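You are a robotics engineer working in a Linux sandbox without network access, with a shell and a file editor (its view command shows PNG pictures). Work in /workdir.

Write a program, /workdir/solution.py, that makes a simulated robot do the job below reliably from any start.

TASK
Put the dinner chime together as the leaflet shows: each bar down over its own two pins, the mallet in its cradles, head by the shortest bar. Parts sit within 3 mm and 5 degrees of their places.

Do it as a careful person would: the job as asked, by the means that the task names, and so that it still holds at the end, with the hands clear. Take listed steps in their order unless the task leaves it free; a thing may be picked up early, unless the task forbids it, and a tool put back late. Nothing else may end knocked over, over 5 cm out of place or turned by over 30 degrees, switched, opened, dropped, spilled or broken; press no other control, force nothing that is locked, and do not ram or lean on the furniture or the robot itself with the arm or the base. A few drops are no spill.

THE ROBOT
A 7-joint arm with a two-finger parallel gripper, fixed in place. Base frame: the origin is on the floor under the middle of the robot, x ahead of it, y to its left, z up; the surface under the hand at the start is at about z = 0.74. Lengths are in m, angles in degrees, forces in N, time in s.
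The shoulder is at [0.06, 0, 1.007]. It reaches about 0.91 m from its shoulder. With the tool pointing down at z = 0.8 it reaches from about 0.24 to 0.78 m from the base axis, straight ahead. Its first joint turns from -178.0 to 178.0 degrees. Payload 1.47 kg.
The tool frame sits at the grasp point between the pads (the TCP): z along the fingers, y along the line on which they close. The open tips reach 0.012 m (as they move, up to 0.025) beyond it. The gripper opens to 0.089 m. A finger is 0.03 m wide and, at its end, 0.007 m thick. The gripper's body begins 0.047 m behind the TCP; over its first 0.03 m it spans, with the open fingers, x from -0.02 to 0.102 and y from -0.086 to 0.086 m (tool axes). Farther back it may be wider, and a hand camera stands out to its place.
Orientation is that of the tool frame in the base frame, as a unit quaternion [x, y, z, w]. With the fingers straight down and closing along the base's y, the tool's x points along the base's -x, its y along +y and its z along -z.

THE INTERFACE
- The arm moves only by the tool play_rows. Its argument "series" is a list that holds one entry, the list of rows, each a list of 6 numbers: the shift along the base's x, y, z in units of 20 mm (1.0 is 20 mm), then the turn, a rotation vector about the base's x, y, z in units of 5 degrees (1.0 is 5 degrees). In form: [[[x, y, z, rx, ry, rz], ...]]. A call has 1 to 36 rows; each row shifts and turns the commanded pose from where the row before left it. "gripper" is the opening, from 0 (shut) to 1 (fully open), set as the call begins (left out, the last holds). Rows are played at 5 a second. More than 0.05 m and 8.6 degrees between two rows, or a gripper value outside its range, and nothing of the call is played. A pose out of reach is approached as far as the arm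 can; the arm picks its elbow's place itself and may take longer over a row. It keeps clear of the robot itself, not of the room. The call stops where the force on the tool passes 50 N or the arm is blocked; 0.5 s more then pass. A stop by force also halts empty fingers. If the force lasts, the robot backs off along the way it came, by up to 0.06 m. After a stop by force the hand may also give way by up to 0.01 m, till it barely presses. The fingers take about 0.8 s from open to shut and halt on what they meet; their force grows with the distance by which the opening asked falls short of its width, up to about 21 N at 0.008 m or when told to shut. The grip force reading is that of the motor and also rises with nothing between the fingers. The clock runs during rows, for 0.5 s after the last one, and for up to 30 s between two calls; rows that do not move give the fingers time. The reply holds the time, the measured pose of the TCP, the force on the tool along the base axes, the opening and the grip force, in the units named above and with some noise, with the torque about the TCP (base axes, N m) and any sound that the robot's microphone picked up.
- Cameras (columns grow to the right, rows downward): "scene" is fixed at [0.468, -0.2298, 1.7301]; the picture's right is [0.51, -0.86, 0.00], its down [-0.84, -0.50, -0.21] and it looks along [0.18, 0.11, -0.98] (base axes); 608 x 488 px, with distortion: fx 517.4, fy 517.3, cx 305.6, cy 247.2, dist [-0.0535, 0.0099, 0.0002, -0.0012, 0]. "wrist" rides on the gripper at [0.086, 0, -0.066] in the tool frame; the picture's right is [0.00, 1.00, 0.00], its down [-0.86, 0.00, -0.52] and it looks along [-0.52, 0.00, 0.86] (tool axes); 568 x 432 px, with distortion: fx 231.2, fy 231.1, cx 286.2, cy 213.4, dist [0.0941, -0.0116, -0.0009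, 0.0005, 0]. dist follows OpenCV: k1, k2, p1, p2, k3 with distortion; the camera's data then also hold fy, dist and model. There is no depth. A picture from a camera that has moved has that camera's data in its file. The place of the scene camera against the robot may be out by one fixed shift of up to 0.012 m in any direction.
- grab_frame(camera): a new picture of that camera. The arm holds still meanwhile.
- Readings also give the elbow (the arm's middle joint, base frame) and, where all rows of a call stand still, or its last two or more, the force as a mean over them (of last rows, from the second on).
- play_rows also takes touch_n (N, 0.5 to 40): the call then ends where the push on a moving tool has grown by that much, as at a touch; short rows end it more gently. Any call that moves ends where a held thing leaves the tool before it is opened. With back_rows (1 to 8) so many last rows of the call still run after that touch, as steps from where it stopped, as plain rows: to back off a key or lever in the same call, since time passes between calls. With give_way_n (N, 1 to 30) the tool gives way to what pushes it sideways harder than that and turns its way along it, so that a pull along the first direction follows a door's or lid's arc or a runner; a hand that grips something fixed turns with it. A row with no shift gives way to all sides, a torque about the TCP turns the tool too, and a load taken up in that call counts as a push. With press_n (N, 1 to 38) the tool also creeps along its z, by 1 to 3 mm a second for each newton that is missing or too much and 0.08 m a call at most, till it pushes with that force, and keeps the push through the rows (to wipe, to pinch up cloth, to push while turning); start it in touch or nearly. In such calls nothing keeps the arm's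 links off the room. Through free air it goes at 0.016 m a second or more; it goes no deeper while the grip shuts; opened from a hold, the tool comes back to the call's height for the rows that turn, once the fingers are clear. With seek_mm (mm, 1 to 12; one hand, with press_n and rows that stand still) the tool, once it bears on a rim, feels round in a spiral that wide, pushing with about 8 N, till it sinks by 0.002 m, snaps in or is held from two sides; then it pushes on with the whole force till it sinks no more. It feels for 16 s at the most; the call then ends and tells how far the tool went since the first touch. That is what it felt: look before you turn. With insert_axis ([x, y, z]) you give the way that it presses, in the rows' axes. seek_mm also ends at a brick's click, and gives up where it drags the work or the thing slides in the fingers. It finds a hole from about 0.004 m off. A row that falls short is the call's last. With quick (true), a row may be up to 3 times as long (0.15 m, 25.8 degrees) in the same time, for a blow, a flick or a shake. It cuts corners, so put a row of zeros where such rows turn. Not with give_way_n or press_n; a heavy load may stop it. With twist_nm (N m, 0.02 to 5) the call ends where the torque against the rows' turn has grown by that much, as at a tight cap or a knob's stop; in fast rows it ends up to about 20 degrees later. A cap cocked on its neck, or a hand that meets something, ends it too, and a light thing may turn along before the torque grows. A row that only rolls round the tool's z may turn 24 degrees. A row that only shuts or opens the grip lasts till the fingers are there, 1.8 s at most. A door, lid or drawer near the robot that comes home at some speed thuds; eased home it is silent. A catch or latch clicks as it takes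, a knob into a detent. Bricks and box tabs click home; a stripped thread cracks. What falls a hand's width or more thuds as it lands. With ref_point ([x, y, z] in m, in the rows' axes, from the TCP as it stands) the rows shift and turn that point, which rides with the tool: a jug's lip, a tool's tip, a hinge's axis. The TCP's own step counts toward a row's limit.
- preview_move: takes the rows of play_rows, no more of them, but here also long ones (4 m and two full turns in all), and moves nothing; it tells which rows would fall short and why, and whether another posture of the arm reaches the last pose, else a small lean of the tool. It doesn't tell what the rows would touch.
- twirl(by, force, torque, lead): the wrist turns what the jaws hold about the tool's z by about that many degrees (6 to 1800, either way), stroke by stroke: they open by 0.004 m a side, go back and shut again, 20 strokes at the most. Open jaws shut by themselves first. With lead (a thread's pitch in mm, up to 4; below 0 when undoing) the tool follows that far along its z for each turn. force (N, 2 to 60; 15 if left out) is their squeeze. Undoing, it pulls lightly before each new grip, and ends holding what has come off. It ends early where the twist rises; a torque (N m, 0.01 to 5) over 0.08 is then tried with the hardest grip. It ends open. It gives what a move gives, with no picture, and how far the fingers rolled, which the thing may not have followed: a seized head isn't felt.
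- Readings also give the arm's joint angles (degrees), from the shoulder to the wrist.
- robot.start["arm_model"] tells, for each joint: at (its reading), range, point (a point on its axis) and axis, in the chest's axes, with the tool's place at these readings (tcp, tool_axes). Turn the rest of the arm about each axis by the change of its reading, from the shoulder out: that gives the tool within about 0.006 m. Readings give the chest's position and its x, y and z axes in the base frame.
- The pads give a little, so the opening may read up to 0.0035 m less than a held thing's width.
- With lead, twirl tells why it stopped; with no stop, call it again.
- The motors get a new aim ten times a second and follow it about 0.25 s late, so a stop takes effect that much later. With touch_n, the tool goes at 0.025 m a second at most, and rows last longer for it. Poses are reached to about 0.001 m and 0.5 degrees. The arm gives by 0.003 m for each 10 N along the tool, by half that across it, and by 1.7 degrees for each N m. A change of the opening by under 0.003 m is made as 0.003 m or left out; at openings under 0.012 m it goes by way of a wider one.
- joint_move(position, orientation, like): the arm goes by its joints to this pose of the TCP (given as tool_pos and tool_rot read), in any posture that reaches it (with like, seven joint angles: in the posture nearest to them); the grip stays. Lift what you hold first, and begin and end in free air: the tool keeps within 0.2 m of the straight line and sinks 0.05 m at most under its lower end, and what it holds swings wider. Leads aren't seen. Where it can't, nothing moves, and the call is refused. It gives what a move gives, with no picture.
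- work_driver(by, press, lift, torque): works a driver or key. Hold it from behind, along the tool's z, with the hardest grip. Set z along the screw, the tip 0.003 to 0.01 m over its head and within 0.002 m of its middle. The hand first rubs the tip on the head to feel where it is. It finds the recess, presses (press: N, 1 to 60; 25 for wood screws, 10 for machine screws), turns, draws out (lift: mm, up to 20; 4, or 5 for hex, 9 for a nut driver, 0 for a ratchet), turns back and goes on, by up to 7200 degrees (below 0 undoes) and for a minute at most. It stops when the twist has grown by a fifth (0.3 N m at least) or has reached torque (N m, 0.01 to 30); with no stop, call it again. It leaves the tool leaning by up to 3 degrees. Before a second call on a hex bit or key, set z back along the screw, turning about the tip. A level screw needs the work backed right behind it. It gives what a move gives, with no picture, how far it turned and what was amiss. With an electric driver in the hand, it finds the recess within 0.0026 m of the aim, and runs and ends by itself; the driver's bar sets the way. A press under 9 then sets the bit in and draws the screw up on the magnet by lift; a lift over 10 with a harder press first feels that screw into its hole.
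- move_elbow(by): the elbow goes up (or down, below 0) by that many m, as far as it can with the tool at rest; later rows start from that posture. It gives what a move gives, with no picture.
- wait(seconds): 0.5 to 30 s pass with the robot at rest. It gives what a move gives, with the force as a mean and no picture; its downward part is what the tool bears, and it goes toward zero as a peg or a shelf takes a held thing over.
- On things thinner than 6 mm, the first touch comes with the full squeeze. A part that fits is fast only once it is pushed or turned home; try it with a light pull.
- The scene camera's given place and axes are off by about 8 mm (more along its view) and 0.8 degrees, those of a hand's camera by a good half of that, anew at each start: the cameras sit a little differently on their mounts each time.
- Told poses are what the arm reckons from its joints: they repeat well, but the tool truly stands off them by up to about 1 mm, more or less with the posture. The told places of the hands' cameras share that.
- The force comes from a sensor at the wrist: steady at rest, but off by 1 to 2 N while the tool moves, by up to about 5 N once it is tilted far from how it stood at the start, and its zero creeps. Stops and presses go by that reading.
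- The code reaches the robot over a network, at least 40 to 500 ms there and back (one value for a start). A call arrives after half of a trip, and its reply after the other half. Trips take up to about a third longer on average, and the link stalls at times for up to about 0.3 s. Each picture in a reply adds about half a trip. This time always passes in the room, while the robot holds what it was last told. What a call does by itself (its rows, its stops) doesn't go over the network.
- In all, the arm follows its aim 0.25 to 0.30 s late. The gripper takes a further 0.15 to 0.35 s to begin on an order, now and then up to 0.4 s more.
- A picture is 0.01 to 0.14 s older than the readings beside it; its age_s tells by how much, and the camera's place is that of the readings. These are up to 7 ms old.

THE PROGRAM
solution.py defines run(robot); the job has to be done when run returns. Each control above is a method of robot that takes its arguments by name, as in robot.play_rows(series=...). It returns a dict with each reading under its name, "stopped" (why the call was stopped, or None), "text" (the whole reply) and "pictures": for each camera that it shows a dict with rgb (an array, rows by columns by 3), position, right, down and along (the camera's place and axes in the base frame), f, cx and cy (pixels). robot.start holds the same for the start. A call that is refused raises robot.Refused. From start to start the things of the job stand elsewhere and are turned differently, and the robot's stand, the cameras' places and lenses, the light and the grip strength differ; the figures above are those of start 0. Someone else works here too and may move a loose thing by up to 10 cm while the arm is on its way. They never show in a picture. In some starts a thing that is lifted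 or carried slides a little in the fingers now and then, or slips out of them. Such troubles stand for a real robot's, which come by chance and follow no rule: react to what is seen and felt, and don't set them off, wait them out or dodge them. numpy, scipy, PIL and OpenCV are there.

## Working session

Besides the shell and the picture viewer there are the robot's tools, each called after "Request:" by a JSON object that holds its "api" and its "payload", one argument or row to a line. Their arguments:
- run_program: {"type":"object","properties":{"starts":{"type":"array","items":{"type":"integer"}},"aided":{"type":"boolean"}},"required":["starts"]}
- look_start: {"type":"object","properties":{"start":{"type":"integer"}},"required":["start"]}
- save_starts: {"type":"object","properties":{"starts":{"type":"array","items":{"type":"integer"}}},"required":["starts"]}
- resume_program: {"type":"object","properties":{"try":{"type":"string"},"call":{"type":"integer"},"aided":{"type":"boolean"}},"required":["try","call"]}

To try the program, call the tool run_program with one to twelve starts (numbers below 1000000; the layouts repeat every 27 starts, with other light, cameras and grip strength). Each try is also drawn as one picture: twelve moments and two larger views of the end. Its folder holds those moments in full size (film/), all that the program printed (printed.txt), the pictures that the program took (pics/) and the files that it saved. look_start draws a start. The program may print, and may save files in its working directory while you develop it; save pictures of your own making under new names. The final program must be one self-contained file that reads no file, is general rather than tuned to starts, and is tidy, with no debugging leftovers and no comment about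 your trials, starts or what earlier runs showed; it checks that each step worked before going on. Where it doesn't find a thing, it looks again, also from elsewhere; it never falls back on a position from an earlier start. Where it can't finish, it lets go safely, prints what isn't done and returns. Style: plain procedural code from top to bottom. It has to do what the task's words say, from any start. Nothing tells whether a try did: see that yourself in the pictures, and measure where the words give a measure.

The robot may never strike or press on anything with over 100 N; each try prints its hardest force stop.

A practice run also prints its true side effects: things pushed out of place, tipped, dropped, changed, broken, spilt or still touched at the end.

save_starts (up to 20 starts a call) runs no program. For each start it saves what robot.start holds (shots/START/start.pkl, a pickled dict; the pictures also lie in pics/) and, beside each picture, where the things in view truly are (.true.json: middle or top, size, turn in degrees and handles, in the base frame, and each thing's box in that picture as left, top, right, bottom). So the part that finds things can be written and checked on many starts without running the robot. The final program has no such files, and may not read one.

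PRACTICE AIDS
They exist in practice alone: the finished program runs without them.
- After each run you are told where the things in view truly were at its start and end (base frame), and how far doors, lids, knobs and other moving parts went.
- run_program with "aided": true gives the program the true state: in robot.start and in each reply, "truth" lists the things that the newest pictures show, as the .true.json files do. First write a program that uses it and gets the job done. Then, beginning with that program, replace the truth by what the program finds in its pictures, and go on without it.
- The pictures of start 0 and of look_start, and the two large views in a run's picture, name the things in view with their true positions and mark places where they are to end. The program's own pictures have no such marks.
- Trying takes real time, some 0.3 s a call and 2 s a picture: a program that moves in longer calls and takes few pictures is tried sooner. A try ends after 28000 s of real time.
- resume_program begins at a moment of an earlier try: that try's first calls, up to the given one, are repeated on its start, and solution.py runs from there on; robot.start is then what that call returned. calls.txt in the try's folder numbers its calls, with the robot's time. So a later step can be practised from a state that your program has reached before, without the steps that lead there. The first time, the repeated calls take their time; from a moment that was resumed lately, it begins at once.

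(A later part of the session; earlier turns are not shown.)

```bash
cd /workdir; cat dev/p1_vision.py
```

```text
"""Put the dinner chime together: four bars over their pins, longest first, then the mallet in its cradles.

Poses are 4 x 4 matrices in the base frame. A bar's and the mallet's frame sits at its middle, x along it (toward
the mallet's head) and z up. The box's frame sits under its middle, x toward the shortest bar, y away from the cradles.
"""
import itertools

import cv2
import numpy as np
from scipy.ndimage import gaussian_filter1d
from scipy.spatial.transform import Rotation

# The parts, in metres.
NAMES = ["longest bar", "long bar", "short bar", "shortest bar", "mallet"]
LENGTHS = [0.170, 0.152, 0.135, 0.120, 0.190]
MALLET = 4
BAR_WIDTH, BAR_THICK, HOLE_RADIUS, HOLE_SHARE = 0.032, 0.009, 0.0027, 0.276
HEAD_X, HEAD_RADIUS, SHAFT_RADIUS, TAIL_RADIUS = 0.081, 0.0143, 0.00515, 0.0035
BOX_X, BOX_Y, BOX_TOP, BOX_RIM, FELT_TOP, PIN_TOP = 0.1044, 0.1144, 0.044, 0.0423, 0.050, 0.065
FELT_X, FELT_Y, DISC_RADIUS = 0.017, 0.006, 0.012
SLOTS_X, SLOTS_Y = [-0.069, -0.023, 0.023, 0.069], 0.020
CRADLES_X, CRADLES_Y, CRADLED_Z, CRADLE_TOP = [-0.055, 0.050], -0.092, 0.060, 0.067
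STRIPS_X, REST_CRADLES_X = 0.040, 0.048

# Heights of the mallet's head and tail: at rest on the table or in cradles, and leaning on something.
MALLET_AT_REST = [(0.014, 0.005), (0.023, 0.023), (CRADLED_Z, CRADLED_Z)]
MALLET_LEANING = [(0.025, 0.005), (0.025, 0.018), (0.014, 0.025), (0.014, 0.042), (0.014, 0.06), (0.058, 0.005),
                  (0.058, 0.05), (0.073, 0.064)]

# The arm and the hand.
SHOULDER = np.array([0.06, 0.0, 1.007])
WRIST_BACK, WRIST_ASIDE, MOST_STRETCH, LEAST_STRETCH, MOST_TWIST = 0.2468, 0.076, 0.646, 0.25, 160
FULL_OPENING, LEAST_HELD, FINGER_HALF = 0.0887, 0.005, 0.015
FINGER_SHAPE = [(0, 0.007), (0.012, 0.008), (0.024, 0.009), (0.035, 0.011), (0.044, 0.020), (0.060, 0.034)]
HAND_BODY = [[x, y, z] for x, z in ((-0.02, -0.047), (0.04, -0.047), (0.102, -0.047), (-0.045, -0.08))
             for y in np.linspace(-0.086, 0.086, 9)]
USUAL_PITCH, CLEAR_HEIGHT, HOVER = 25, 0.085, 0.020

# Colour mixes that fall off across an edge, from inside to outside; ANY takes every change of colour.
ANY, DARK_WOOD, RED, NOT_RED = (0, 0, 0), (0.5, -1, 0), (1, -1, 0), (-1, 1, 0)

state = {}


# ---------------------------------------------------------------- geometry

def shift(x=0.0, y=0.0, z=0.0):
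    pose = np.eye(4)
    pose[:3, 3] = x, y, z
    return pose


def turn(axis, degrees):
    pose = np.eye(4)
    pose[:3, :3] = Rotation.from_euler(axis, degrees, degrees=True).as_matrix()
    return pose


def twist(six):
    """The pose for a shift and a rotation vector."""
    pose = shift(*six[:3])
    pose[:3, :3] = cv2.Rodrigues(np.array(six[3:], float))[0]
    return pose


def carry(pose, points):
    return np.asarray(points, float) @ pose[:3, :3].T + pose[:3, 3]


def unit(vectors):
    return vectors / (np.linalg.norm(vectors, axis=-1, keepdims=True) + 1e-12)


def wrap(degrees):
    return (degrees + 180) % 360 - 180


def bearing(vector):
    return np.degrees(np.arctan2(vector[1], vector[0]))


def pose_along(middle, direction):
    """A pose with x along the direction and y level."""
    slope = np.degrees(np.arcsin(unit(direction)[2]))
    return shift(*middle) @ turn("z", bearing(direction)) @ turn("y", -slope)


def seat(box, part):
    """Where a part belongs."""
    if part == MALLET:
        return box @ shift(0, CRADLES_Y, CRADLED_Z)
    return box @ shift(SLOTS_X[part], SLOTS_Y, FELT_TOP + BAR_THICK / 2) @ turn("z", 90)


def over_box(point, margin=0.0):
    if state["box"] is None:
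        return False
    x, y, _ = carry(np.linalg.inv(state["box"]), point)
    return bool(abs(x) < BOX_X + margin and abs(y) < BOX_Y + margin)


def tip_length(opening):
    """How far the finger tips reach beyond the TCP; they swing on links 55 mm long."""
    return np.sqrt(0.055 ** 2 - (opening / 2 - 0.0089) ** 2) - 0.030


def finger_points(opening, side):
    """The corners of one finger in the tool frame."""
    return np.array([[x, side * (opening / 2 + out), tip_length(opening) - back]
                     for back, thick in FINGER_SHAPE for x in (-FINGER_HALF, 0, FINGER_HALF) for out in (0, thick)])


# ---------------------------------------------------------------- pictures

def make_view(picture, opening=None):
    """A picture with its camera. Given the opening, it is the wrist's: the hand is masked, the mount corrected."""
    left, _, right = np.linalg.svd(np.array([picture["right"], picture["down"], picture["along"]], float).T)
    told = shift(*picture["position"])
    told[:3, :3] = left @ right
    view = {"rgb": np.asarray(picture["rgb"], np.float32), "told": told, "camera": told, "wrist": opening is not None,
            "lens": (picture["f"], picture.get("fy", picture["f"]), picture["cx"], picture["cy"]),
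            "dist": picture.get("dist", np.zeros(5)), "exact": opening is not None and state["box"] is not None}
    view["clear"] = np.zeros(view["rgb"].shape[:2], np.uint8)
    view["clear"][4:-4, 4:-4] = 1
    if view["wrist"]:
        view["camera"] = told @ state["mount_error"]
        mounted = state["mount"] @ state["mount_error"]
        body = [[x, y, -0.047] for x in (0.0, 0.035) for y in (-0.07, 0, 0.07)] + [[0.03, 0, -0.062]]
        parts = [body]
        for side in (-1, 1):
            finger = finger_points(opening, side)
            link = [[x, side * y, -0.06] for x in (-0.018, 0.018) for y in (0.035, 0.08)]
            parts += [finger[:24], finger[18:], np.vstack([finger[30:], link])]
        for points in parts:
            outline = project(view, np.array(points), mounted).round().astype(np.int32)
            cv2.fillConvexPoly(view["clear"], cv2.convexHull(outline), 0)
    return view


def project(view, points, camera=None):
    camera = view["camera"] if camera is None else camera
    local = (points - camera[:3, 3]) @ camera[:3, :3]
    depth = np.maximum(local[..., 2], 1e-3)
    x, y = np.clip(local[..., 0] / depth, -1.6, 1.6), np.clip(local[..., 1] / depth, -1.6, 1.6)
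    k1, k2, p1, p2, k3 = view["dist"]
    fx, fy, cx, cy = view["lens"]
    r2 = x * x + y * y
    gain = 1 + r2 * (k1 + r2 * (k2 + r2 * k3))
    return np.stack([fx * (x * gain + 2 * p1 * x * y + p2 * (r2 + 2 * x * x)) + cx,
                     fy * (y * gain + p1 * (r2 + 2 * y * y) + 2 * p2 * x * y) + cy], -1)


def sample(image, pixels, mode=cv2.INTER_LINEAR):
    pixels = pixels.astype(np.float32)
    return cv2.remap(image, pixels[..., 0], pixels[..., 1], mode)


def in_sight(view, pixels):
    return sample(view["clear"], pixels[None], cv2.INTER_NEAREST)[0] > 0


def at_height(view, point, z):
    """The point on the same line of sight at another height."""
    eye = view["camera"][:3, 3]
    return eye + (point - eye) * (z - eye[2]) / (point[2] - eye[2])


def plan_view(view, z, cell):
    """The work area as from straight above, on the plane at z: its colours, what is in sight, and its points."""
    eye = view["camera"][:3, 3]
    span = 2.0 * (eye[2] - z)
    xs = np.arange(max(0.15, eye[0] - span), min(0.98, eye[0] + span), cell)
    ys = np.arange(max(-0.85, eye[1] - span), min(0.45, eye[1] + span), cell)
    points = np.stack(np.broadcast_arrays(xs[None, :], ys[:, None], z), -1).astype(np.float32)
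    pixels = project(view, points)
    return sample(view["rgb"], pixels), sample(view["clear"], pixels, cv2.INTER_NEAREST) > 0, points


def peaks(score, least, apart, most):
    """Rows and columns of the highest local maxima."""
    rows, columns = np.nonzero((score >= cv2.dilate(score, np.ones((apart, apart)))) & (score > least))
    order = np.argsort(-score[rows, columns])[:most]
    return list(zip(rows[order], columns[order]))


# ---------------------------------------------------------------- fitting outlines to pictures
# An outline is a table with one row for each point: place, tangent, outward normal, colour mix, least contrast.

def edge_row(place, tangent, outward, mix, least):
    return np.concatenate([place, tangent, outward, mix, [least]])


def block_edges(eye, middle, half, top, foot, counts, mix, least):
    """The silhouette of an upright block; without a foot, its sides that face the eye are left out."""
    rows = []
    for axis, side in itertools.product((0, 1), (-1, 1)):
        outward, tangent = np.eye(3)[axis] * side, np.eye(3)[1 - axis]
        centre = np.array([middle[0], middle[1], top]) + outward * half[axis]
        if (eye - centre) @ outward > 0:
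            if foot is None:
                continue
            centre[2] = foot
        for along in np.linspace(-1, 1, counts[axis]) * (half[1 - axis] - 0.004):
            rows.append(edge_row(centre + along * tangent, tangent, outward, mix, least))
    return rows


def ring_edges(centre, radius, count, mix, least, first=(1, 0, 0), second=(0, 1, 0)):
    rows = []
    for angle in np.arange(count) * 2 * np.pi / count:
        outward = np.cos(angle) * np.array(first) + np.sin(angle) * np.array(second)
        tangent = np.cos(angle) * np.array(second) - np.sin(angle) * np.array(first)
        rows.append(edge_row(centre + radius * outward, tangent, outward, mix, least))
    return rows


def box_outline(eye, covered=()):
    """The box's rim, sound holes and felts, less what the bars listed in covered hide."""
    rows = block_edges(eye, (0, 0), (BOX_X, BOX_Y), BOX_RIM, 0.0, (24, 24), DARK_WOOD, 4)
    for bar, x in enumerate(SLOTS_X):
        if bar not in covered:
            rows += ring_edges(np.array([x, SLOTS_Y, BOX_TOP]), DISC_RADIUS, 8, NOT_RED, 2)
            for side in (-1, 1):
                middle = (x, SLOTS_Y + side * HOLE_SHARE * LENGTHS[bar])
                rows += block_edges(eye, middle, (FELT_X, FELT_Y), FELT_TOP, None, (2, 6), RED, 7)
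    rows = np.array(rows)
    for bar in set(covered) - {MALLET}:
        places = rows[:, :3]
        x, y, _ = (places + (eye - places) * (FELT_TOP + BAR_THICK / 2 - places[:, 2:]) / (eye[2] - places[:, 2:])).T
        rows = rows[(abs(x - SLOTS_X[bar]) > BAR_WIDTH / 2 + 0.007) | (abs(y - SLOTS_Y) > LENGTHS[bar] / 2 + 0.007)]
    return rows


def bar_outline(eye, bar):
    half = (LENGTHS[bar] / 2, BAR_WIDTH / 2)
    rows = block_edges(eye, (0, 0), half, BAR_THICK / 2, -BAR_THICK / 2, (7, 18), ANY, 6)
    for side in (-1, 1):
        rows += ring_edges(np.array([side * HOLE_SHARE * LENGTHS[bar], 0, BAR_THICK / 2]), HOLE_RADIUS, 6, ANY, 6)
    return np.array(rows)


def mallet_outline(eye):
    axis, head = np.array([1.0, 0, 0]), np.array([HEAD_X, 0, 0])
    sight, distance = unit(head - eye), np.linalg.norm(head - eye)
    across = unit(np.cross(sight, axis))
    radius = HEAD_RADIUS / np.sqrt(1 - min(HEAD_RADIUS / distance, 0.5) ** 2)
    rows = ring_edges(head, radius, 28, RED, 5, np.cross(across, sight), across)
    rows = [row for row in rows if row[6] > -0.8]
    for x, side in itertools.product(np.linspace(-0.088, 0.060, 16), (-1, 1)):
        rows.append(edge_row(axis * x + side * SHAFT_RADIUS * across, axis, side * across, ANY, 4))
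    tail = -axis * LENGTHS[MALLET] / 2
    rim = tail + TAIL_RADIUS * unit(eye * [0, 1, 1]) * np.sign(eye[0] - tail[0])
    rows += [edge_row(rim + aside * across, across, -axis, ANY, 4) for aside in np.linspace(-0.0015, 0.0015, 8)]
    return np.array(rows)


def part_outline(part):
    return mallet_outline if part == MALLET else lambda eye: bar_outline(eye, part)


def trace(view, pose, outline_of, reach):
    """Look for the edge within reach pixels of each point of an outline."""
    outline = outline_of(carry(np.linalg.inv(pose), view["camera"][:3, 3]))
    outline = outline[in_sight(view, project(view, carry(pose, outline[:, :3])))]
    if len(outline) < 12:
        return None
    places, mixes = outline[:, :3], outline[:, 9:12]
    pixels, ahead, outside = (project(view, carry(pose, places + 1e-4 * step))
                              for step in (0, outline[:, 3:6], outline[:, 6:9]))
    along = unit(ahead - pixels)
    across = along[:, ::-1] * [1, -1]
    across *= np.sign(np.sum((outside - pixels) * across, 1))[:, None]
    steps = np.arange(-reach - 2, reach + 2.01, 0.25)
    line = pixels[:, None] + across[:, None] * steps[:, None]
    profile = sum(sample(view["rgb"], line + aside * along[:, None], cv2.INTER_CUBIC) for aside in (-1, 0, 1)) / 3
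    fall = -4 * gaussian_filter1d(profile, 3, axis=1, order=1)
    contrast = np.where(mixes.any(1)[:, None], np.einsum("nsc,nc->ns", fall, mixes), np.linalg.norm(fall, axis=2))
    before, here, after = contrast[:, 7:-9], contrast[:, 8:-8], contrast[:, 9:-7]
    merit = here * (here >= before) * (here >= after) * np.exp(-0.5 * (steps[8:-8] / reach) ** 2)
    best = np.arange(len(outline)), merit.argmax(1)
    bend = np.minimum(before[best] - 2 * here[best] + after[best], -1e-6)
    offset = steps[8:-8][best[1]] + np.clip(0.125 * (before[best] - after[best]) / bend, -0.25, 0.25)
    found = (merit[best] > 0) & (here[best] > outline[:, 12])
    return {"view": view, "places": places, "across": across, "pixels": pixels + across * offset[:, None],
            "found": found, "lengthwise": np.abs(outline[:, 3]) > 0.999}


def misses(edges, pose, camera=None):
    """How many pixels the outline at this pose lies off the traced edges; a constant where none was found."""
    pixels = project(edges["view"], carry(pose, edges["places"]), camera)
    return np.where(edges["found"], np.sum((pixels - edges["pixels"]) * edges["across"], 1), 9.0)


def agreement(edges, miss):
    """The share of an outline that lies on edges; its ends count as much as its sides."""
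    close, sides = np.abs(miss) < 0.8, edges["lengthwise"]
    return (close[sides].sum() / max(sides.sum(), 10) + close[~sides].sum() / max((~sides).sum(), 4)) / 2


def settle(misses_at, values, spreads, tolerance):
    """Robust least squares for values that are expected within spreads of zero."""
    for _ in range(4):
        miss = misses_at(values)
        slopes = np.array([misses_at(values + 1e-6 * step) - miss for step in np.eye(len(values))]).T / 1e-6
        weighted = slopes.T / (1 + (miss / tolerance) ** 2) / tolerance ** 2
        values = values - np.linalg.solve(weighted @ slopes + np.diag(spreads ** -2.0),
                                          weighted @ miss + values / spreads ** 2)
    return values


def fit(view, start, outline_of, spreads, reaches):
    """Move a pose until its outline lies on the picture's edges. Gives the pose and the share that does."""
    values = np.zeros(6)
    for reach in reaches:
        edges = trace(view, start @ twist(values), outline_of, reach)
        if edges is None:
            return start, 0.0
        values = settle(lambda six: misses(edges, start @ twist(six)), values, np.array(spreads), reach / 4)
    pose = start @ twist(values)
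    return pose, agreement(edges, misses(edges, pose))


def best_of(fits):
    return max(fits, key=lambda result: result[1], default=(None, 0.0))


def levelled(box):
    return shift(box[0, 3], box[1, 3], state["table"]) @ turn("z", bearing(box[:3, 0]))


def fit_box(view, start, covered, reaches):
    """Fit the box standing on the table; for a camera whose place is not well known, it may float and lean."""
    height, lean = (0.0005, 0.001) if view["exact"] else (0.015, 0.012)
    spreads = [0.02, 0.02, height, lean, lean, 0.2]
    return fit(view, levelled(start), lambda eye: box_outline(eye, covered), spreads, reaches)


def measure_mount(views, boxes):
    """From the box as found in views from several sides: the wrist camera's mounting error, and the box's pose."""
    def all_misses(values):
        box, wobbles = levelled(boxes[-1]) @ twist(values[6:12]), values[12:].reshape(-1, 6)
        return [misses(edges, box, edges["view"]["told"] @ twist(values[:6]) @ twist(wobble))
                for edges, wobble in zip(traced, wobbles)]

    traced = [trace(view, box, box_outline, 2) for view, box in zip(views, boxes)]
    spreads = np.array([0.008] * 3 + [0.010] * 3 + [0.02, 0.02, 0.001, 1e-4, 1e-4, 0.2]
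                       + ([0.0004] * 3 + [0.0005] * 3) * len(views))
    values = np.zeros(len(spreads))
    for tolerance in (10, 3, 1, 0.5):
        values = settle(lambda trial: np.concatenate(all_misses(trial)), values, spreads, tolerance)
    if min(map(agreement, traced, all_misses(values))) < 0.55 or np.abs(values / spreads).max() > 5:
        return None
    return twist(values[:6]), levelled(boxes[-1]) @ twist(values[6:12])


# ---------------------------------------------------------------- finding things anywhere in a picture

def redness(rgb):
    return (rgb[..., 0] - 2 * rgb[..., 1] + rgb[..., 2]) / (rgb.sum(-1) + 40)


def find_box(view):
    """Match the pattern of dark wood, red felts and seated bars, then fit the best matches.

    With its felts hidden the box looks much the same from all sides, so only turns near the known one are tried.
    """
    cell, covered = 0.003, state["seated"]
    rgb, clear, points = plan_view(view, state["table"] + FELT_TOP, cell)
    offsets = np.arange(-56, 57) * cell
    if min(rgb.shape[:2]) <= len(offsets):
        return None
    red, green = rgb[..., 0], rgb[..., 1]
    felt = np.clip((redness(rgb) - 0.2) / 0.1, 0, 1) * clear
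    wood = np.clip((red / (green + 2) - 1.2) / 0.3, 0, 1) * np.clip((75 - green) / 30, 0, 1) * clear
    maps = cv2.copyMakeBorder(np.dstack([wood, felt]).astype(np.float32), 56, 56, 56, 56, cv2.BORDER_CONSTANT)
    x, y = np.meshgrid(offsets, offsets)
    pattern = np.zeros(x.shape + (2,), np.float32)
    pattern[(abs(x) < BOX_X + 0.02) & (abs(y) < BOX_Y + 0.02)] = -1, 0
    pattern[(abs(x) < BOX_X) & (abs(y) < BOX_Y)] = 1, -0.5
    for bar, slot in enumerate(SLOTS_X):
        in_line, along = abs(x - slot) < FELT_X, abs(y - SLOTS_Y)
        if bar in covered:
            pattern[in_line & (along < LENGTHS[bar] / 2)] = -1, 0
        else:
            pattern[in_line & (abs(along - HOLE_SHARE * LENGTHS[bar]) < FELT_Y)] = 0, 5
    guesses = []
    for yaw in range(0, 360, 4) if state["box"] is None else bearing(state["box"][:3, 0]) + np.arange(-44, 45, 4):
        turned = cv2.warpAffine(pattern, cv2.getRotationMatrix2D((56, 56), -yaw, 1), x.shape)
        _, score, _, (column, row) = cv2.minMaxLoc(cv2.matchTemplate(maps, turned, cv2.TM_CCORR))
        guesses.append((score, yaw, points[row, column]))
    reaches = (20, 12, 6, 4, 3, 2) if view["wrist"] and not view["exact"] else (6, 4, 3, 2)
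    tried, fits = [], []
    for _, yaw, point in sorted(guesses, key=lambda guess: -guess[0]):
        if len(tried) < 4 and all(abs(wrap(yaw - other)) > 30 for other in tried):
            tried.append(yaw)
            fits.append(fit_box(view, shift(*point) @ turn("z", yaw), covered, reaches))
    pose, share = best_of(fits)
    return pose if share > 0.5 else None


def find_holes(view, z):
    """Small dark spots with brass all round them."""
    rgb, clear, points = plan_view(view, z, 0.001)
    smooth = cv2.GaussianBlur(rgb, (0, 0), 1.2)
    light = (smooth[..., 0] + smooth[..., 1]) / 2
    ring = np.zeros((17, 17), np.uint8)
    cv2.circle(ring, (8, 8), 7, 1)
    around = cv2.filter2D(smooth, -1, ring / ring.sum())
    brassy = (around[..., 0] > 0.98 * around[..., 1]) & (around[..., 1] > 0.6 * around[..., 0])
    brassy &= (around[..., 2] < 0.75 * around[..., 0]) | (around[..., 0] > 230)
    score = (cv2.erode(light, ring) - light) / (around[..., 0] + 25) * (brassy & clear)
    return [points[peak].astype(float) for peak in peaks(score.astype(np.float32), 0.08, 9, 30)]


def find_bars(view):
    """Try every pair of holes as every bar. Gives the pose of each bar that is found."""
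    table, eye = state["table"], view["camera"][:3, 3]
    plane = table + 0.02
    tilt = 0.15 if view["wrist"] and eye[2] - table < 0.3 else 0.01
    results = []
    for first, second in itertools.combinations(find_holes(view, plane), 2):
        middle, apart = (first + second) / 2, np.linalg.norm(second - first)
        on_box = over_box(at_height(view, middle, table + PIN_TOP), 0.06)
        fits = []
        for bar in range(MALLET):
            top = eye[2] - (eye[2] - plane) * 2 * HOLE_SHARE * LENGTHS[bar] / apart
            doubt = 0.004 + 0.035 * (eye[2] - plane)
            if not table + BAR_THICK - doubt < top < table + (0.085 if on_box else 0.035) + doubt:
                continue
            start = pose_along(at_height(view, middle, top), second - first) @ shift(z=-BAR_THICK / 2)
            if looks_like_brass(view, start, bar):
                spreads = [0.01, 0.01, 0.02, tilt / 3, tilt, 0.05]
                fits.append(fit(view, start, part_outline(bar), spreads, (4, 3, 2, 2)) + (bar,))
        if fits:
            results.append(best_of(fits))
    return {bar: pose for pose, share, bar in sorted(results, key=lambda result: result[1]) if share > 0.6}


def looks_like_brass(view, pose, bar):
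    """Whether the top of a bar at this pose would show yellow or a highlight from end to end."""
    places = [[x * LENGTHS[bar], y, BAR_THICK / 2] for x in np.linspace(-0.45, 0.45, 13) for y in (-0.009, 0.009)]
    pixels = project(view, carry(pose, places))
    red, green, blue = sample(view["rgb"], pixels[None])[0][in_sight(view, pixels)].T
    brassy = (red > 0.98 * green) & (green > 0.55 * red) & ((blue < 0.75 * red) | (red > 230))
    return len(red) > 15 and brassy.mean() > 0.85


def find_mallet(view):
    """A round red head, with a pale shaft running from it. It is taken to lean only if that fits clearly better."""
    table, cell = state["table"], 0.001
    rgb, clear, points = plan_view(view, table + HEAD_RADIUS, cell)
    red = (np.clip((redness(rgb) - 0.12) / 0.1, 0, 1) * clear).astype(np.float32)
    radii = np.hypot(*np.mgrid[-30:31, -30:31]) * cell
    inner, outer = radii < 0.011, (radii > 0.022) & (radii < 0.028)
    score = cv2.filter2D(red, -1, inner / inner.sum() - outer / outer.sum())
    results = []
    for peak in peaks(score, 0.6, 31, 4):
        row, column = peak
        patch = np.s_[max(row - 22, 0):row + 23, max(column - 22, 0):column + 23]
        spot = np.average(points[patch].reshape(-1, 3), 0, red[patch].ravel() ** 2)
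        on_box = over_box(at_height(view, spot, table + CRADLED_Z), 0.05)
        for head_z, tail_z in MALLET_AT_REST + MALLET_LEANING * view["exact"]:
            if head_z > BOX_TOP and not on_box:
                continue
            leaning = (head_z, tail_z) in MALLET_LEANING
            height, slope = (0.01, 0.05) if leaning else (0.001 if view["exact"] else 0.01, 0.006)
            start = aim_shaft(view, at_height(view, spot, table + head_z), tail_z - head_z)
            pose, share = fit(view, start, mallet_outline, [0.01, 0.01, height, 1e-4, slope, 0.05], (4, 3, 2, 2))
            if share > 0.6 and not (leaning and carry(pose, [-LENGTHS[MALLET] / 2, 0, 0])[2] < table):
                results.append((pose, share - 0.08 * leaning))
    return best_of(results)[0]


def aim_shaft(view, head, higher):
    """The mallet's pose with its head here and its tail this much higher, turned to where a shaft shows best."""
    angles, rise = np.radians(np.arange(0, 360, 0.75)), np.arcsin(higher / (HEAD_X + LENGTHS[MALLET] / 2))
    tails = np.stack([np.cos(angles) * np.cos(rise), np.sin(angles) * np.cos(rise), 0 * angles + np.sin(rise)], 1)
    sides = np.stack([-np.sin(angles), np.cos(angles), 0 * angles], 1)
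    line = head + tails[:, None] * np.linspace(0.022, 0.165, 30)[:, None]
    pixels = [project(view, line + aside * sides[:, None]) for aside in (0, -0.008, 0.008)]
    middle, left, right = (sample(view["rgb"], place) for place in pixels)
    woody = (middle[..., 0] > middle[..., 1]) & (middle[..., 1] > 1.15 * middle[..., 2])
    ridge = np.minimum(np.linalg.norm(middle - left, axis=2), np.linalg.norm(middle - right, axis=2))
    score = np.sqrt(np.minimum(ridge, 60)) * woody * sample(view["clear"], pixels[0], cv2.INTER_NEAREST)
    tail = tails[gaussian_filter1d(score.mean(1), 1, mode="wrap").argmax()]
    return pose_along(head + HEAD_X * tail, -tail)


def find_parts(view):
    found, mallet = find_bars(view), find_mallet(view)
    if mallet is not None:
        found[MALLET] = mallet
    return found
```

```bash
cd /workdir; cat dev/p2_motion.py
```

```text
# ---------------------------------------------------------------- moving the arm

def attitude(heading, pitch, roll=0.0):
    """Fingers down with the camera toward heading; pitch swings the tips that way, roll swings them to its left."""
    return turn("ZXY", [heading, roll, -pitch]) @ np.diag([1.0, -1, -1, 1])


def angles_of(tool, near):
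    """Heading, pitch and roll of the tool, with the heading within half a turn of near."""
    heading, roll, dip = Rotation.from_matrix(tool[:3, :3] * [1, -1, -1]).as_euler("ZXY", degrees=True)
    return np.array([near + wrap(heading - near), -dip, roll])


def azimuth(pose):
    return bearing(pose[:3, 3] - SHOULDER)


def stretch(tool):
    """How far the wrist is from the shoulder."""
    to_shoulder = SHOULDER - tool[:3, 3] + WRIST_BACK * tool[:3, 2]
    along = to_shoulder @ tool[:3, 2]
    return np.hypot(np.linalg.norm(to_shoulder - along * tool[:3, 2]) - WRIST_ASIDE, along)


def within_reach(tool):
    """The pose drawn toward the robot until the arm reaches it."""
    inward = shift(*0.001 * unit((SHOULDER - tool[:3, 3]) * [1, 1, 0]))
    for _ in range(400):
        if stretch(tool) > MOST_STRETCH:
            tool = inward @ tool
    return tool


def strain(tool):
    """How awkward a pose is for the arm, with room to rise from it; infinite where it is out of reach."""
    spare = MOST_STRETCH - max(stretch(tool), stretch(shift(z=0.025) @ tool))
    wrist_turn = abs(wrap(bearing(tool[:3, 0]) - azimuth(tool)))
    if spare < 0.002 or stretch(tool) < LEAST_STRETCH or wrist_turn > MOST_TWIST:
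        return np.inf
    return max(0.012 - spare, 0) / 0.005 + (wrist_turn / 90) ** 3


def note_readings(reply):
    tool = shift(*reply["tool_pos"])
    tool[:3, :3] = Rotation.from_quat(reply["tool_rot"]).as_matrix()
    state.update(tool=tool, heading=angles_of(tool, state["heading"])[0], opening=reply["opening"],
                 joints=np.array(reply["joint angles"]))


def play(rows, **options):
    """Play rows, and tell whether they all ran as asked."""
    for first in range(0, len(rows), 36):
        try:
            reply = state["robot"].play_rows(series=[rows[first:first + 36]], **options)
        except state["robot"].Refused as refusal:
            print("a move was refused:", refusal)
            return False
        note_readings(reply)
        if reply["stopped"] or "out of reach" in reply["text"]:
            return False
    return True


def move(goal, step=0.03, unwind=False, **options):
    """Go straight to a pose of the tool, or as near as the arm reaches, and tell whether it got there."""
    start = state["tool"]
    first = angles_of(start, state["heading"])
    last = angles_of(goal, azimuth(goal) if unwind else first[0])
    way = goal[:3, 3] - start[:3, 3]
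    count = int(np.ceil(max(np.linalg.norm(way) / step, np.linalg.norm(last - first) / 6, 1)))
    poses = [start] + [within_reach(shift(*start[:3, 3] + share * way) @ attitude(*first + share * (last - first)))
                       for share in np.linspace(0, 1, count + 1)[1:]]
    rows = [[*(after[:3, 3] - before[:3, 3]) / 0.02,
             *Rotation.from_matrix(after[:3, :3] @ before[:3, :3].T).as_rotvec(degrees=True) / 5]
            for before, after in zip(poses, poses[1:])]
    state["heading"] = (first[0] + last[0]) / 2
    rows += [[0] * 6] * max(2, 6 - count)
    return play(np.array(rows).tolist(), **options) and np.linalg.norm((state["tool"] - poses[-1])[:3, 3]) < 0.005


def feel_toward(goal, touch=4, **options):
    """Go gently to a pose, or until something is touched twice; one touch may be no more than a jolt."""
    return any(move(goal, 0.005, touch_n=touch, **options) for _ in range(2))


def rise(by):
    return move(shift(z=by) @ state["tool"], 0.012)


def set_opening(opening):
    play([[0.0] * 6] * 3, gripper=min(opening / FULL_OPENING, 1.0))


def at_clear_height(tool):
    """The pose, raised if need be so that the fingers and what they hold pass over everything."""
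    points = np.vstack([finger_points(width, side) for width in (0.0, FULL_OPENING) for side in (-1, 1)])
    if state["in_hand"] is not None:
        part, pose = state["in_hand"]
        radius = HEAD_RADIUS if part == MALLET else BAR_THICK / 2
        points = np.vstack([points, carry(pose, [[end * LENGTHS[part] / 2, 0, -radius] for end in (-1, 1)])])
    return shift(z=max(state["table"] + CLEAR_HEIGHT - carry(tool, points)[:, 2].min(), 0)) @ tool


def travel(goal, **options):
    """Go up to a clear height, then over to above the goal. Tells whether it got there."""
    raised = at_clear_height(state["tool"])
    if raised[2, 3] > state["tool"][2, 3] + 0.003 and not move(raised, 0.015):
        return False
    return move(at_clear_height(goal), unwind=True, **options)


def is_above(goal):
    """Whether the tool stands nearly over a pose, and is turned nearly like it."""
    return np.linalg.norm((goal - state["tool"])[:2, 3]) < 0.012 and goal[:3, 0] @ state["tool"][:3, 0] > 0.98


def relax_arm():
    """If the arm has wound itself up, give it its natural posture back, high above the table."""
    place = shift(0.42, -0.15, state["table"] + 0.28)
    tool = place @ attitude(azimuth(place), 0)
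    winding = state["joints"][::2] - [azimuth(state["tool"]), 0, 0, 0]
    if np.abs(winding).max() > 60 and travel(tool):
        try:
            note_readings(state["robot"].joint_move(
                position=tool[:3, 3].tolist(), orientation=Rotation.from_matrix(tool[:3, :3]).as_quat().tolist(),
                like=[float(azimuth(place)), 0, 0, 105, 0, 75, 0]))
        except state["robot"].Refused as refusal:
            print("the arm keeps its posture:", refusal)


def view_from_above(point, heading, height=0.12):
    """A wrist picture of a place, taken with the hand open and a little short of it."""
    place = shift(point[0], point[1], state["table"] + height) @ turn("z", heading)
    travel(place @ shift(x=-0.03) @ attitude(0, USUAL_PITCH), gripper=1.0)
    return look()


def view_along(pose):
    """A wrist picture of a part, with the hand turned along it the nearer way."""
    heading = azimuth(pose) + wrap(2 * (bearing(pose[:3, 0]) - azimuth(pose))) / 2
    return view_from_above(pose[:3, 3], heading, np.clip(pose[2, 3] - state["table"] + 0.10, 0.12, 0.16))


def look(camera="wrist"):
    picture = state["robot"].grab_frame(camera=camera)["pictures"][camera]
    return make_view(picture, state["opening"] if camera == "wrist" else None)


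def stand_back():
    """Take the hand away from the work, out of the scene camera's way."""
    place = shift(0.26, 0.30, state["table"] + 0.25)
    return travel(place @ attitude(azimuth(place), 0), gripper=1.0)


# ---------------------------------------------------------------- looking for things

def search_views(around):
    """Pictures from one place after another, for as long as the caller wants more."""
    if around is not None:
        yield view_from_above(around[:3, 3], azimuth(around), 0.19)
    yield look("scene")
    for x, y in ((0.62, -0.40), (0.62, -0.15), (0.62, 0.10), (0.42, 0.05), (0.42, -0.20), (0.40, -0.45)):
        yield view_from_above((x, y), azimuth(shift(x, y)), 0.17)
    stand_back()
    yield look("scene")


def calibrate():
    """Find the box, and from three views of it the error of the wrist camera's mount. Tells whether that worked."""
    for view in itertools.chain([state["first_view"]], search_views(None), search_views(None)):
        box, views, boxes = find_box(view), [], []
        for aside, height in ((-50, 0.12), (0, 0.15), (50, 0.12)):
            if box is not None:
                views.append(view_from_above(box[:3, 3], azimuth(box) + aside, height))
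                box = find_box(views[-1])
                boxes.append(box)
        measured = None if box is None else measure_mount(views, boxes)
        if measured is not None:
            state.update(mount_error=measured[0], box=measured[1], table=measured[1][2, 3])
            for earlier in views:
                state["last_seen"].update(find_parts(dict(earlier, camera=earlier["told"] @ measured[0], exact=True)))
            return True
    return False


def update_box(view, hidden=range(MALLET)):
    """Measure the box anew in a wrist picture, not relying on the felts of hidden bars. Tells whether it was seen."""
    covered = state["seated"] | set(hidden)
    fits = [fit_box(view, state["box"], covered, (3, 2, 2))]
    if fits[0][1] < 0.85:
        starts = [start for start in (state["box"], find_box(view)) if start is not None]
        fits += [fit_box(view, start @ shift(y=aside), covered, (6, 3, 2, 2))
                 for start in starts for aside in (0, -0.006, 0.006)]
    box, share = best_of(fits)
    if share > 0.6:
        state["box"] = box
    return share > 0.6


def locate_box():
    """A wrist picture from above the box, wherever it now is."""
    guesses = itertools.chain([state["box"]], map(find_box, search_views(state["box"])))
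    for guess in (guess for guess in guesses if guess is not None):
        view = view_from_above(guess[:3, 3], azimuth(guess), 0.14)
        if update_box(view):
            return view
    return None


def guesses_at(part):
    """Places where a part may be, the likeliest first."""
    last_seen = state["last_seen"].get(part)
    yield last_seen if last_seen is not None else find_parts(state["first_view"]).get(part)
    for view in search_views(last_seen):
        yield find_parts(view).get(part)


def locate(part):
    """Bring the camera above a part and measure it and its neighbours from there."""
    for guess in (guess for guess in guesses_at(part) if guess is not None):
        view = view_along(guess)
        if over_box(guess[:3, 3], 0.05):
            update_box(view)
        state["nearby"] = find_parts(view)
        state["last_seen"].update(state["nearby"])
        if part in state["nearby"]:
            return state["nearby"][part]
    return None


def refit(view, part, pose):
    """The pose of a part that is expected within a few millimetres, or None if it is not there."""
    height, roll, tilt = (0.001, 1e-4, 0.015) if part == MALLET else (0.004, 0.01, 0.05)
    pose, share = fit(view, pose, part_outline(part), [0.005, 0.005, height, roll, tilt, 0.05], (7, 4, 3, 2, 2))
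    return pose if share > 0.62 else None


def measure_in_hand(view):
    """Measure how the part lies between the fingers; it may have slid or tipped. Tells whether it was seen."""
    part, expected = state["in_hand"]
    spreads, fits = [0.008, 0.002, 0.001 if part == MALLET else 0.003, 1e-4, 0.1, 0.02], []
    for tip, slide in itertools.product((0, 10, -10, 22, -22, 35, -35), (0, 0.009, -0.009, 0.02, -0.02)):
        pivot = shift(z=0.018)
        start = state["tool"] @ pivot @ turn("y", tip) @ np.linalg.inv(pivot) @ expected @ shift(x=slide)
        fits.append(fit(view, start, part_outline(part), spreads, (8, 5, 3, 2, 2)))
        if fits[-1][1] > 0.82:
            break
    pose, share = best_of(fits)
    if share > 0.6:
        state["in_hand"] = part, np.linalg.inv(state["tool"]) @ pose
        state["last_seen"][part] = pose
    return share > 0.6


def off_seat(part, pose):
    """How far a part is from its place: the worse of its two supported points, sideways and in height."""
    place = np.linalg.inv(seat(state["box"], part)) @ pose
    if part != MALLET and place[0, 0] < 0:
        place = place @ turn("z", 180)
    points = np.array([[side * HOLE_SHARE * LENGTHS[part], 0, 0] for side in (-1, 1)])
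    errors = carry(place, points) - points
    return np.linalg.norm(errors[:, :2], axis=1).max(), np.abs(errors[:, 2]).max()


def is_seated(view, part):
    """Whether a part is seen in its place. The pins leave a bar no play, but the mallet may lie too far along."""
    pose = refit(view, part, seat(state["box"], part))
    if pose is None:
        return False
    sideways, height = off_seat(part, pose)
    return sideways < (0.0022 if part == MALLET else 0.004) and height < 0.006


def still_seated():
    """Look over the parts that were set in; one that is in doubt gets a look from straight above."""
    view = locate_box()
    if view is None:
        return set()
    return {part for part in state["seated"]
            if is_seated(view, part) or is_seated(view_along(seat(state["box"], part)), part)}


# ---------------------------------------------------------------- planning grips

def width_of(part):
    return 2 * SHAFT_RADIUS if part == MALLET else BAR_WIDTH


def obstacles(part, others):
    """What the hand has to stay above, as the middle of a top face with half its length and width."""
    box = state["box"]
    blocks = [(shift(z=state["table"]), 9, 9), (box @ shift(z=BOX_TOP), BOX_X, BOX_Y)]
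    blocks += [(box @ shift(x, CRADLES_Y, CRADLE_TOP), 0.006, 0.013) for x in CRADLES_X]
    for bar, side in itertools.product(range(MALLET), (-1, 1)):
        pin = box @ shift(SLOTS_X[bar], SLOTS_Y + side * HOLE_SHARE * LENGTHS[bar])
        blocks += [(pin @ shift(z=FELT_TOP), FELT_X, FELT_Y), (pin @ shift(z=PIN_TOP), 0.003, 0.003)]
    others = {**others, **{other: seat(box, other) for other in state["seated"]}}
    for other, pose in others.items():
        if other == MALLET != part:
            blocks += [(pose @ shift(z=SHAFT_RADIUS), LENGTHS[MALLET] / 2, SHAFT_RADIUS),
                       (pose @ shift(HEAD_X, 0, HEAD_RADIUS), HEAD_RADIUS, HEAD_RADIUS)]
        elif other != part:
            blocks.append((pose @ shift(z=BAR_THICK / 2), LENGTHS[other] / 2, BAR_WIDTH / 2))
    return [(np.linalg.inv(pose), half_x, half_y) for pose, half_x, half_y in blocks]


def rest_under(part, pose):
    """The two supports of a part that lies on a rest, in the same form as the obstacles."""
    x, z, half = (REST_CRADLES_X, SHAFT_RADIUS, 0.011) if part == MALLET else (STRIPS_X, -BAR_THICK / 2, 0.06)
    return [(np.linalg.inv(pose @ shift(side * x, 0, z)), 0.008, half) for side in (-1, 1)]


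def lift_needed(tool, openings, blocks):
    """How much higher the hand would have to be to stay a millimetre above all the blocks."""
    points = [[x, side * (opening / 2 + out), tip_length(opening) - back]
              for opening in openings for back, thick in [(0.006, 0.0075), (0.018, 0.0085)] + FINGER_SHAPE
              for x in np.linspace(-FINGER_HALF, FINGER_HALF, 7) for out in (0, thick / 2, thick) for side in (-1, 1)]
    points, lift = carry(tool, points + HAND_BODY), 0.0
    for inverse, half_x, half_y in blocks:
        x, y, z = carry(inverse, points).T
        lift = np.max(0.001 - z[(np.abs(x) < half_x + 0.001) & (np.abs(y) < half_y + 0.001)], initial=lift)
    return lift


def grip_on(part, offset, pitch, depth):
    """The tool in the frame of a part that points the hand's way, with the pads' lower corner depth below it."""
    corner = -np.copysign(FINGER_HALF, pitch)
    return (shift(offset + corner * (1 - abs(pitch) / 45), 0, -depth) @ attitude(0, pitch)
            @ shift(-corner, 0, -tip_length(width_of(part))))


def plan_placing(part, in_hand, target):
    """The best way to lay the held part on a target pose: its cost, and the part's spin that leaves it the same."""
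    if part == MALLET:
        spins = [(abs(roll) / 8, turn("x", roll)) for roll in range(-35, 36, 5)]
    else:
        spins = [(0, np.eye(4)), (0, turn("z", 180))]
    tools = [target @ spin @ np.linalg.inv(in_hand) for _, spin in spins]
    blocks = obstacles(part, {})
    for cost, index in sorted((cost + strain(tools[index]), index) for index, (cost, _) in enumerate(spins)):
        if cost < np.inf:
            lift = lift_needed(tools[index], (width_of(part), width_of(part) + 0.008), blocks)
            if lift < (0.002 if part == MALLET else 0.005):
                return cost + lift / 0.002, spins[index][1]
    return np.inf, None


def plan_grip(part, pose, variant):
    """The best grip that takes a part from this pose and also sets it in its place.

    Gives the tool's pose, the opening to come down with, and the part's pose in the hand.
    """
    blocks = obstacles(part, state["nearby"])
    if pose[2, 3] > state["table"] + 0.0135 and not over_box(pose[:3, 3], 0.05):
        blocks += rest_under(part, pose)
    if part == MALLET:
        depth, slack, gap, usual, offsets = 0.009, 0.005, 0.010, -0.012, np.arange(-0.062, 0.04, 0.01)
        skews = [(abs(roll) / 5, turn("x", roll)) for roll in range(-30, 31, 10)]
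    else:
        depth, slack, gap, usual = 0.008, 0.006, 0.0045 if over_box(pose[:3, 3]) else 0.007, 0.0
        offsets = np.linspace(-1, 1, 17) * (LENGTHS[part] / 2 - 0.017)
        skews = [(abs(yaw) / 1.5, turn("z", yaw)) for yaw in range(-32, 33, 4)]
    usual += (0, 0.012, -0.012)[variant % 3]
    choices = sorted((abs(pitch - USUAL_PITCH) / 10 + abs(offset - usual) / 0.012 + skews[skew][0], pitch, offset, skew)
                     for pitch in range(-10, 46, 5) for offset in offsets for skew in range(len(skews)))
    best = np.inf, None
    for (cost, pitch, offset, skew), way in itertools.product(choices, (1, -1)):
        if cost >= best[0]:
            break
        along, grip = shift(x=offset) @ turn("z", 90 - 90 * way), grip_on(part, 0, pitch, depth)
        tool = pose @ along @ skews[skew][1] @ grip
        cost += strain(tool)
        if cost >= best[0]:
            continue
        askew = abs(skews[skew][1][1, 0])
        opening = width_of(part) + 2 * gap + 0.04 * askew
        lift = lift_needed(tool, (width_of(part), opening), blocks)
        if lift > slack:
            continue
        in_hand = np.linalg.inv(along @ shift(z=lift) @ grip)
        cost += lift / 0.002 + plan_placing(part, in_hand, seat(state["box"], part))[0]
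        if cost < best[0]:
            best = cost, (shift(z=lift) @ tool, opening, in_hand)
    return best[1]


# ---------------------------------------------------------------- picking and placing

def holding(part):
    return abs(state["opening"] - width_of(part)) < 0.004


def held_pose():
    return state["tool"] @ state["in_hand"][1]


def let_go(part):
    """Open just wide enough, and draw the fingers straight up."""
    state["last_seen"][part], state["in_hand"] = held_pose(), None
    if state["opening"] > LEAST_HELD:
        set_opening(state["opening"] + 0.008)
    rise(0.04)


def pick(part, pose, variant):
    """Come down on a part, looking again on the way, and lift it. Tells whether it is in the hand."""
    for height in (0.05, 0.03):
        plan = plan_grip(part, pose, variant)
        if plan is None:
            print(f"no grip reaches the {NAMES[part]}")
            return False
        tool, opening, in_hand = plan
        if not (is_above(tool) or travel(tool, gripper=opening / FULL_OPENING)):
            return False
        if not feel_toward(shift(z=height) @ tool, gripper=opening / FULL_OPENING):
            return False
        pose = refit(look(), part, pose)
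        if pose is None:
            print(f"the {NAMES[part]} is not where it was")
            return False
        state["last_seen"][part] = pose
    feel_toward(tool)
    seen = refit(look(), part, pose)
    if seen is None or np.linalg.norm((seen - pose)[:2, 3]) > 0.004 or state["tool"][2, 3] - tool[2, 3] > 0.005:
        print(f"the fingers did not get down round the {NAMES[part]}")
        return False
    set_opening(0.0)
    state.update(taken_from=tool @ in_hand, in_hand=(part, np.linalg.inv(state["tool"]) @ tool @ in_hand))
    return holding(part) and rise(0.025) and check_load(part, False)


def check_load(part, with_box=True):
    """Measure the held part and the box anew, and tell whether both were seen."""
    if not holding(part):
        print(f"the {NAMES[part]} slipped out of the fingers")
        return False
    view = look()
    if not measure_in_hand(view) or with_box and not update_box(view, [part]):
        print(f"the {NAMES[part]} or the box is not to be seen")
        return False
    return True


def line_up(part):
    """Bring the held part just over its place, by the wrist picture. Gives the tool's pose that sets it in."""
    for tolerance in np.linspace(0.0004, 0.0018, 8):
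        place, in_hand = seat(state["box"], part), state["in_hand"][1]
        spin = plan_placing(part, in_hand, place)[1]
        if spin is None:
            print(f"the {NAMES[part]} cannot be set in as it lies in the hand")
            return None
        tool = place @ spin @ np.linalg.inv(in_hand)
        sideways, height = off_seat(part, held_pose())
        if sideways < tolerance and height < HOVER + 0.004:
            return tool
        if is_above(tool):
            feel_toward(shift(z=HOVER) @ tool)
        else:
            travel(tool)
        if not check_load(part):
            return None
    print(f"the {NAMES[part]} does not come into line")
    return None


def set_in(part):
    """Lower the held part into its place until it touches. Tells whether it is seen to be down."""
    for touch, tolerance in ((3, 0.0011), (5, 0.0015), (8, 0.002)):
        tool = line_up(part)
        if tool is None:
            return False
        feel_toward(shift(z=-0.003) @ tool, touch)
        if not check_load(part):
            return False
        sideways, height = off_seat(part, held_pose())
        if sideways < (tolerance if part == MALLET else 0.003) and height < 0.007:
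            return True
        rise(max(HOVER - height, 0.005))
        if not check_load(part):
            return False
    print(f"the {NAMES[part]} does not go down")
    return False


def put_back(part):
    """Lay what the hand still holds where it was taken from, or right below if the arm does not get there."""
    set_opening(0.0)
    tool = within_reach(state["taken_from"] @ np.linalg.inv(state["in_hand"][1]))
    there = state["opening"] < LEAST_HELD or is_above(tool) or travel(tool)
    if state["opening"] > LEAST_HELD:
        drop = state["tool"][2, 3] - (tool[2, 3] - 0.004 if there else state["table"])
        feel_toward(shift(z=-drop) @ state["tool"], 3)
    let_go(part)


def fit_part(part, variant):
    """One attempt at getting a part to its place. Tells whether it is seen to sit there."""
    if variant and locate_box() is None:
        print("the box is not to be found")
        return False
    relax_arm()
    pose = locate(part)
    if pose is None:
        print(f"the {NAMES[part]} is not to be found")
        return False
    if off_seat(part, pose)[0] < 0.005 and is_seated(look(), part):
        return True
    if pick(part, pose, variant) and set_in(part):
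        let_go(part)
        view = look()
        return update_box(view, [part]) and is_seated(view, part)
    if state["in_hand"] is not None:
        put_back(part)
    return False


def run(robot):
    start = robot.start
    state.update(robot=robot, table=0.74, box=None, seated=set(), last_seen={}, nearby={}, in_hand=None,
                 mount_error=np.eye(4), heading=azimuth(shift(*start["tool_pos"])) - start["joint angles"][6])
    note_readings(start)
    state["first_view"] = make_view(start["pictures"]["scene"])
    state["mount"] = np.linalg.inv(state["tool"]) @ make_view(start["pictures"]["wrist"])["told"]

    if calibrate():
        for _ in range(3):
            for part in range(len(NAMES)):
                if part not in state["seated"] and any(fit_part(part, variant) for variant in range(6)):
                    state["seated"].add(part)
            state["seated"] = still_seated()
            if len(state["seated"]) == len(NAMES):
                break
    else:
        print("the box is not to be found")

    stand_back()
    missing = [name for part, name in enumerate(NAMES) if part not in state["seated"]]
    print("not done: " + ", ".join(missing) if missing else "the dinner chime is together")
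```

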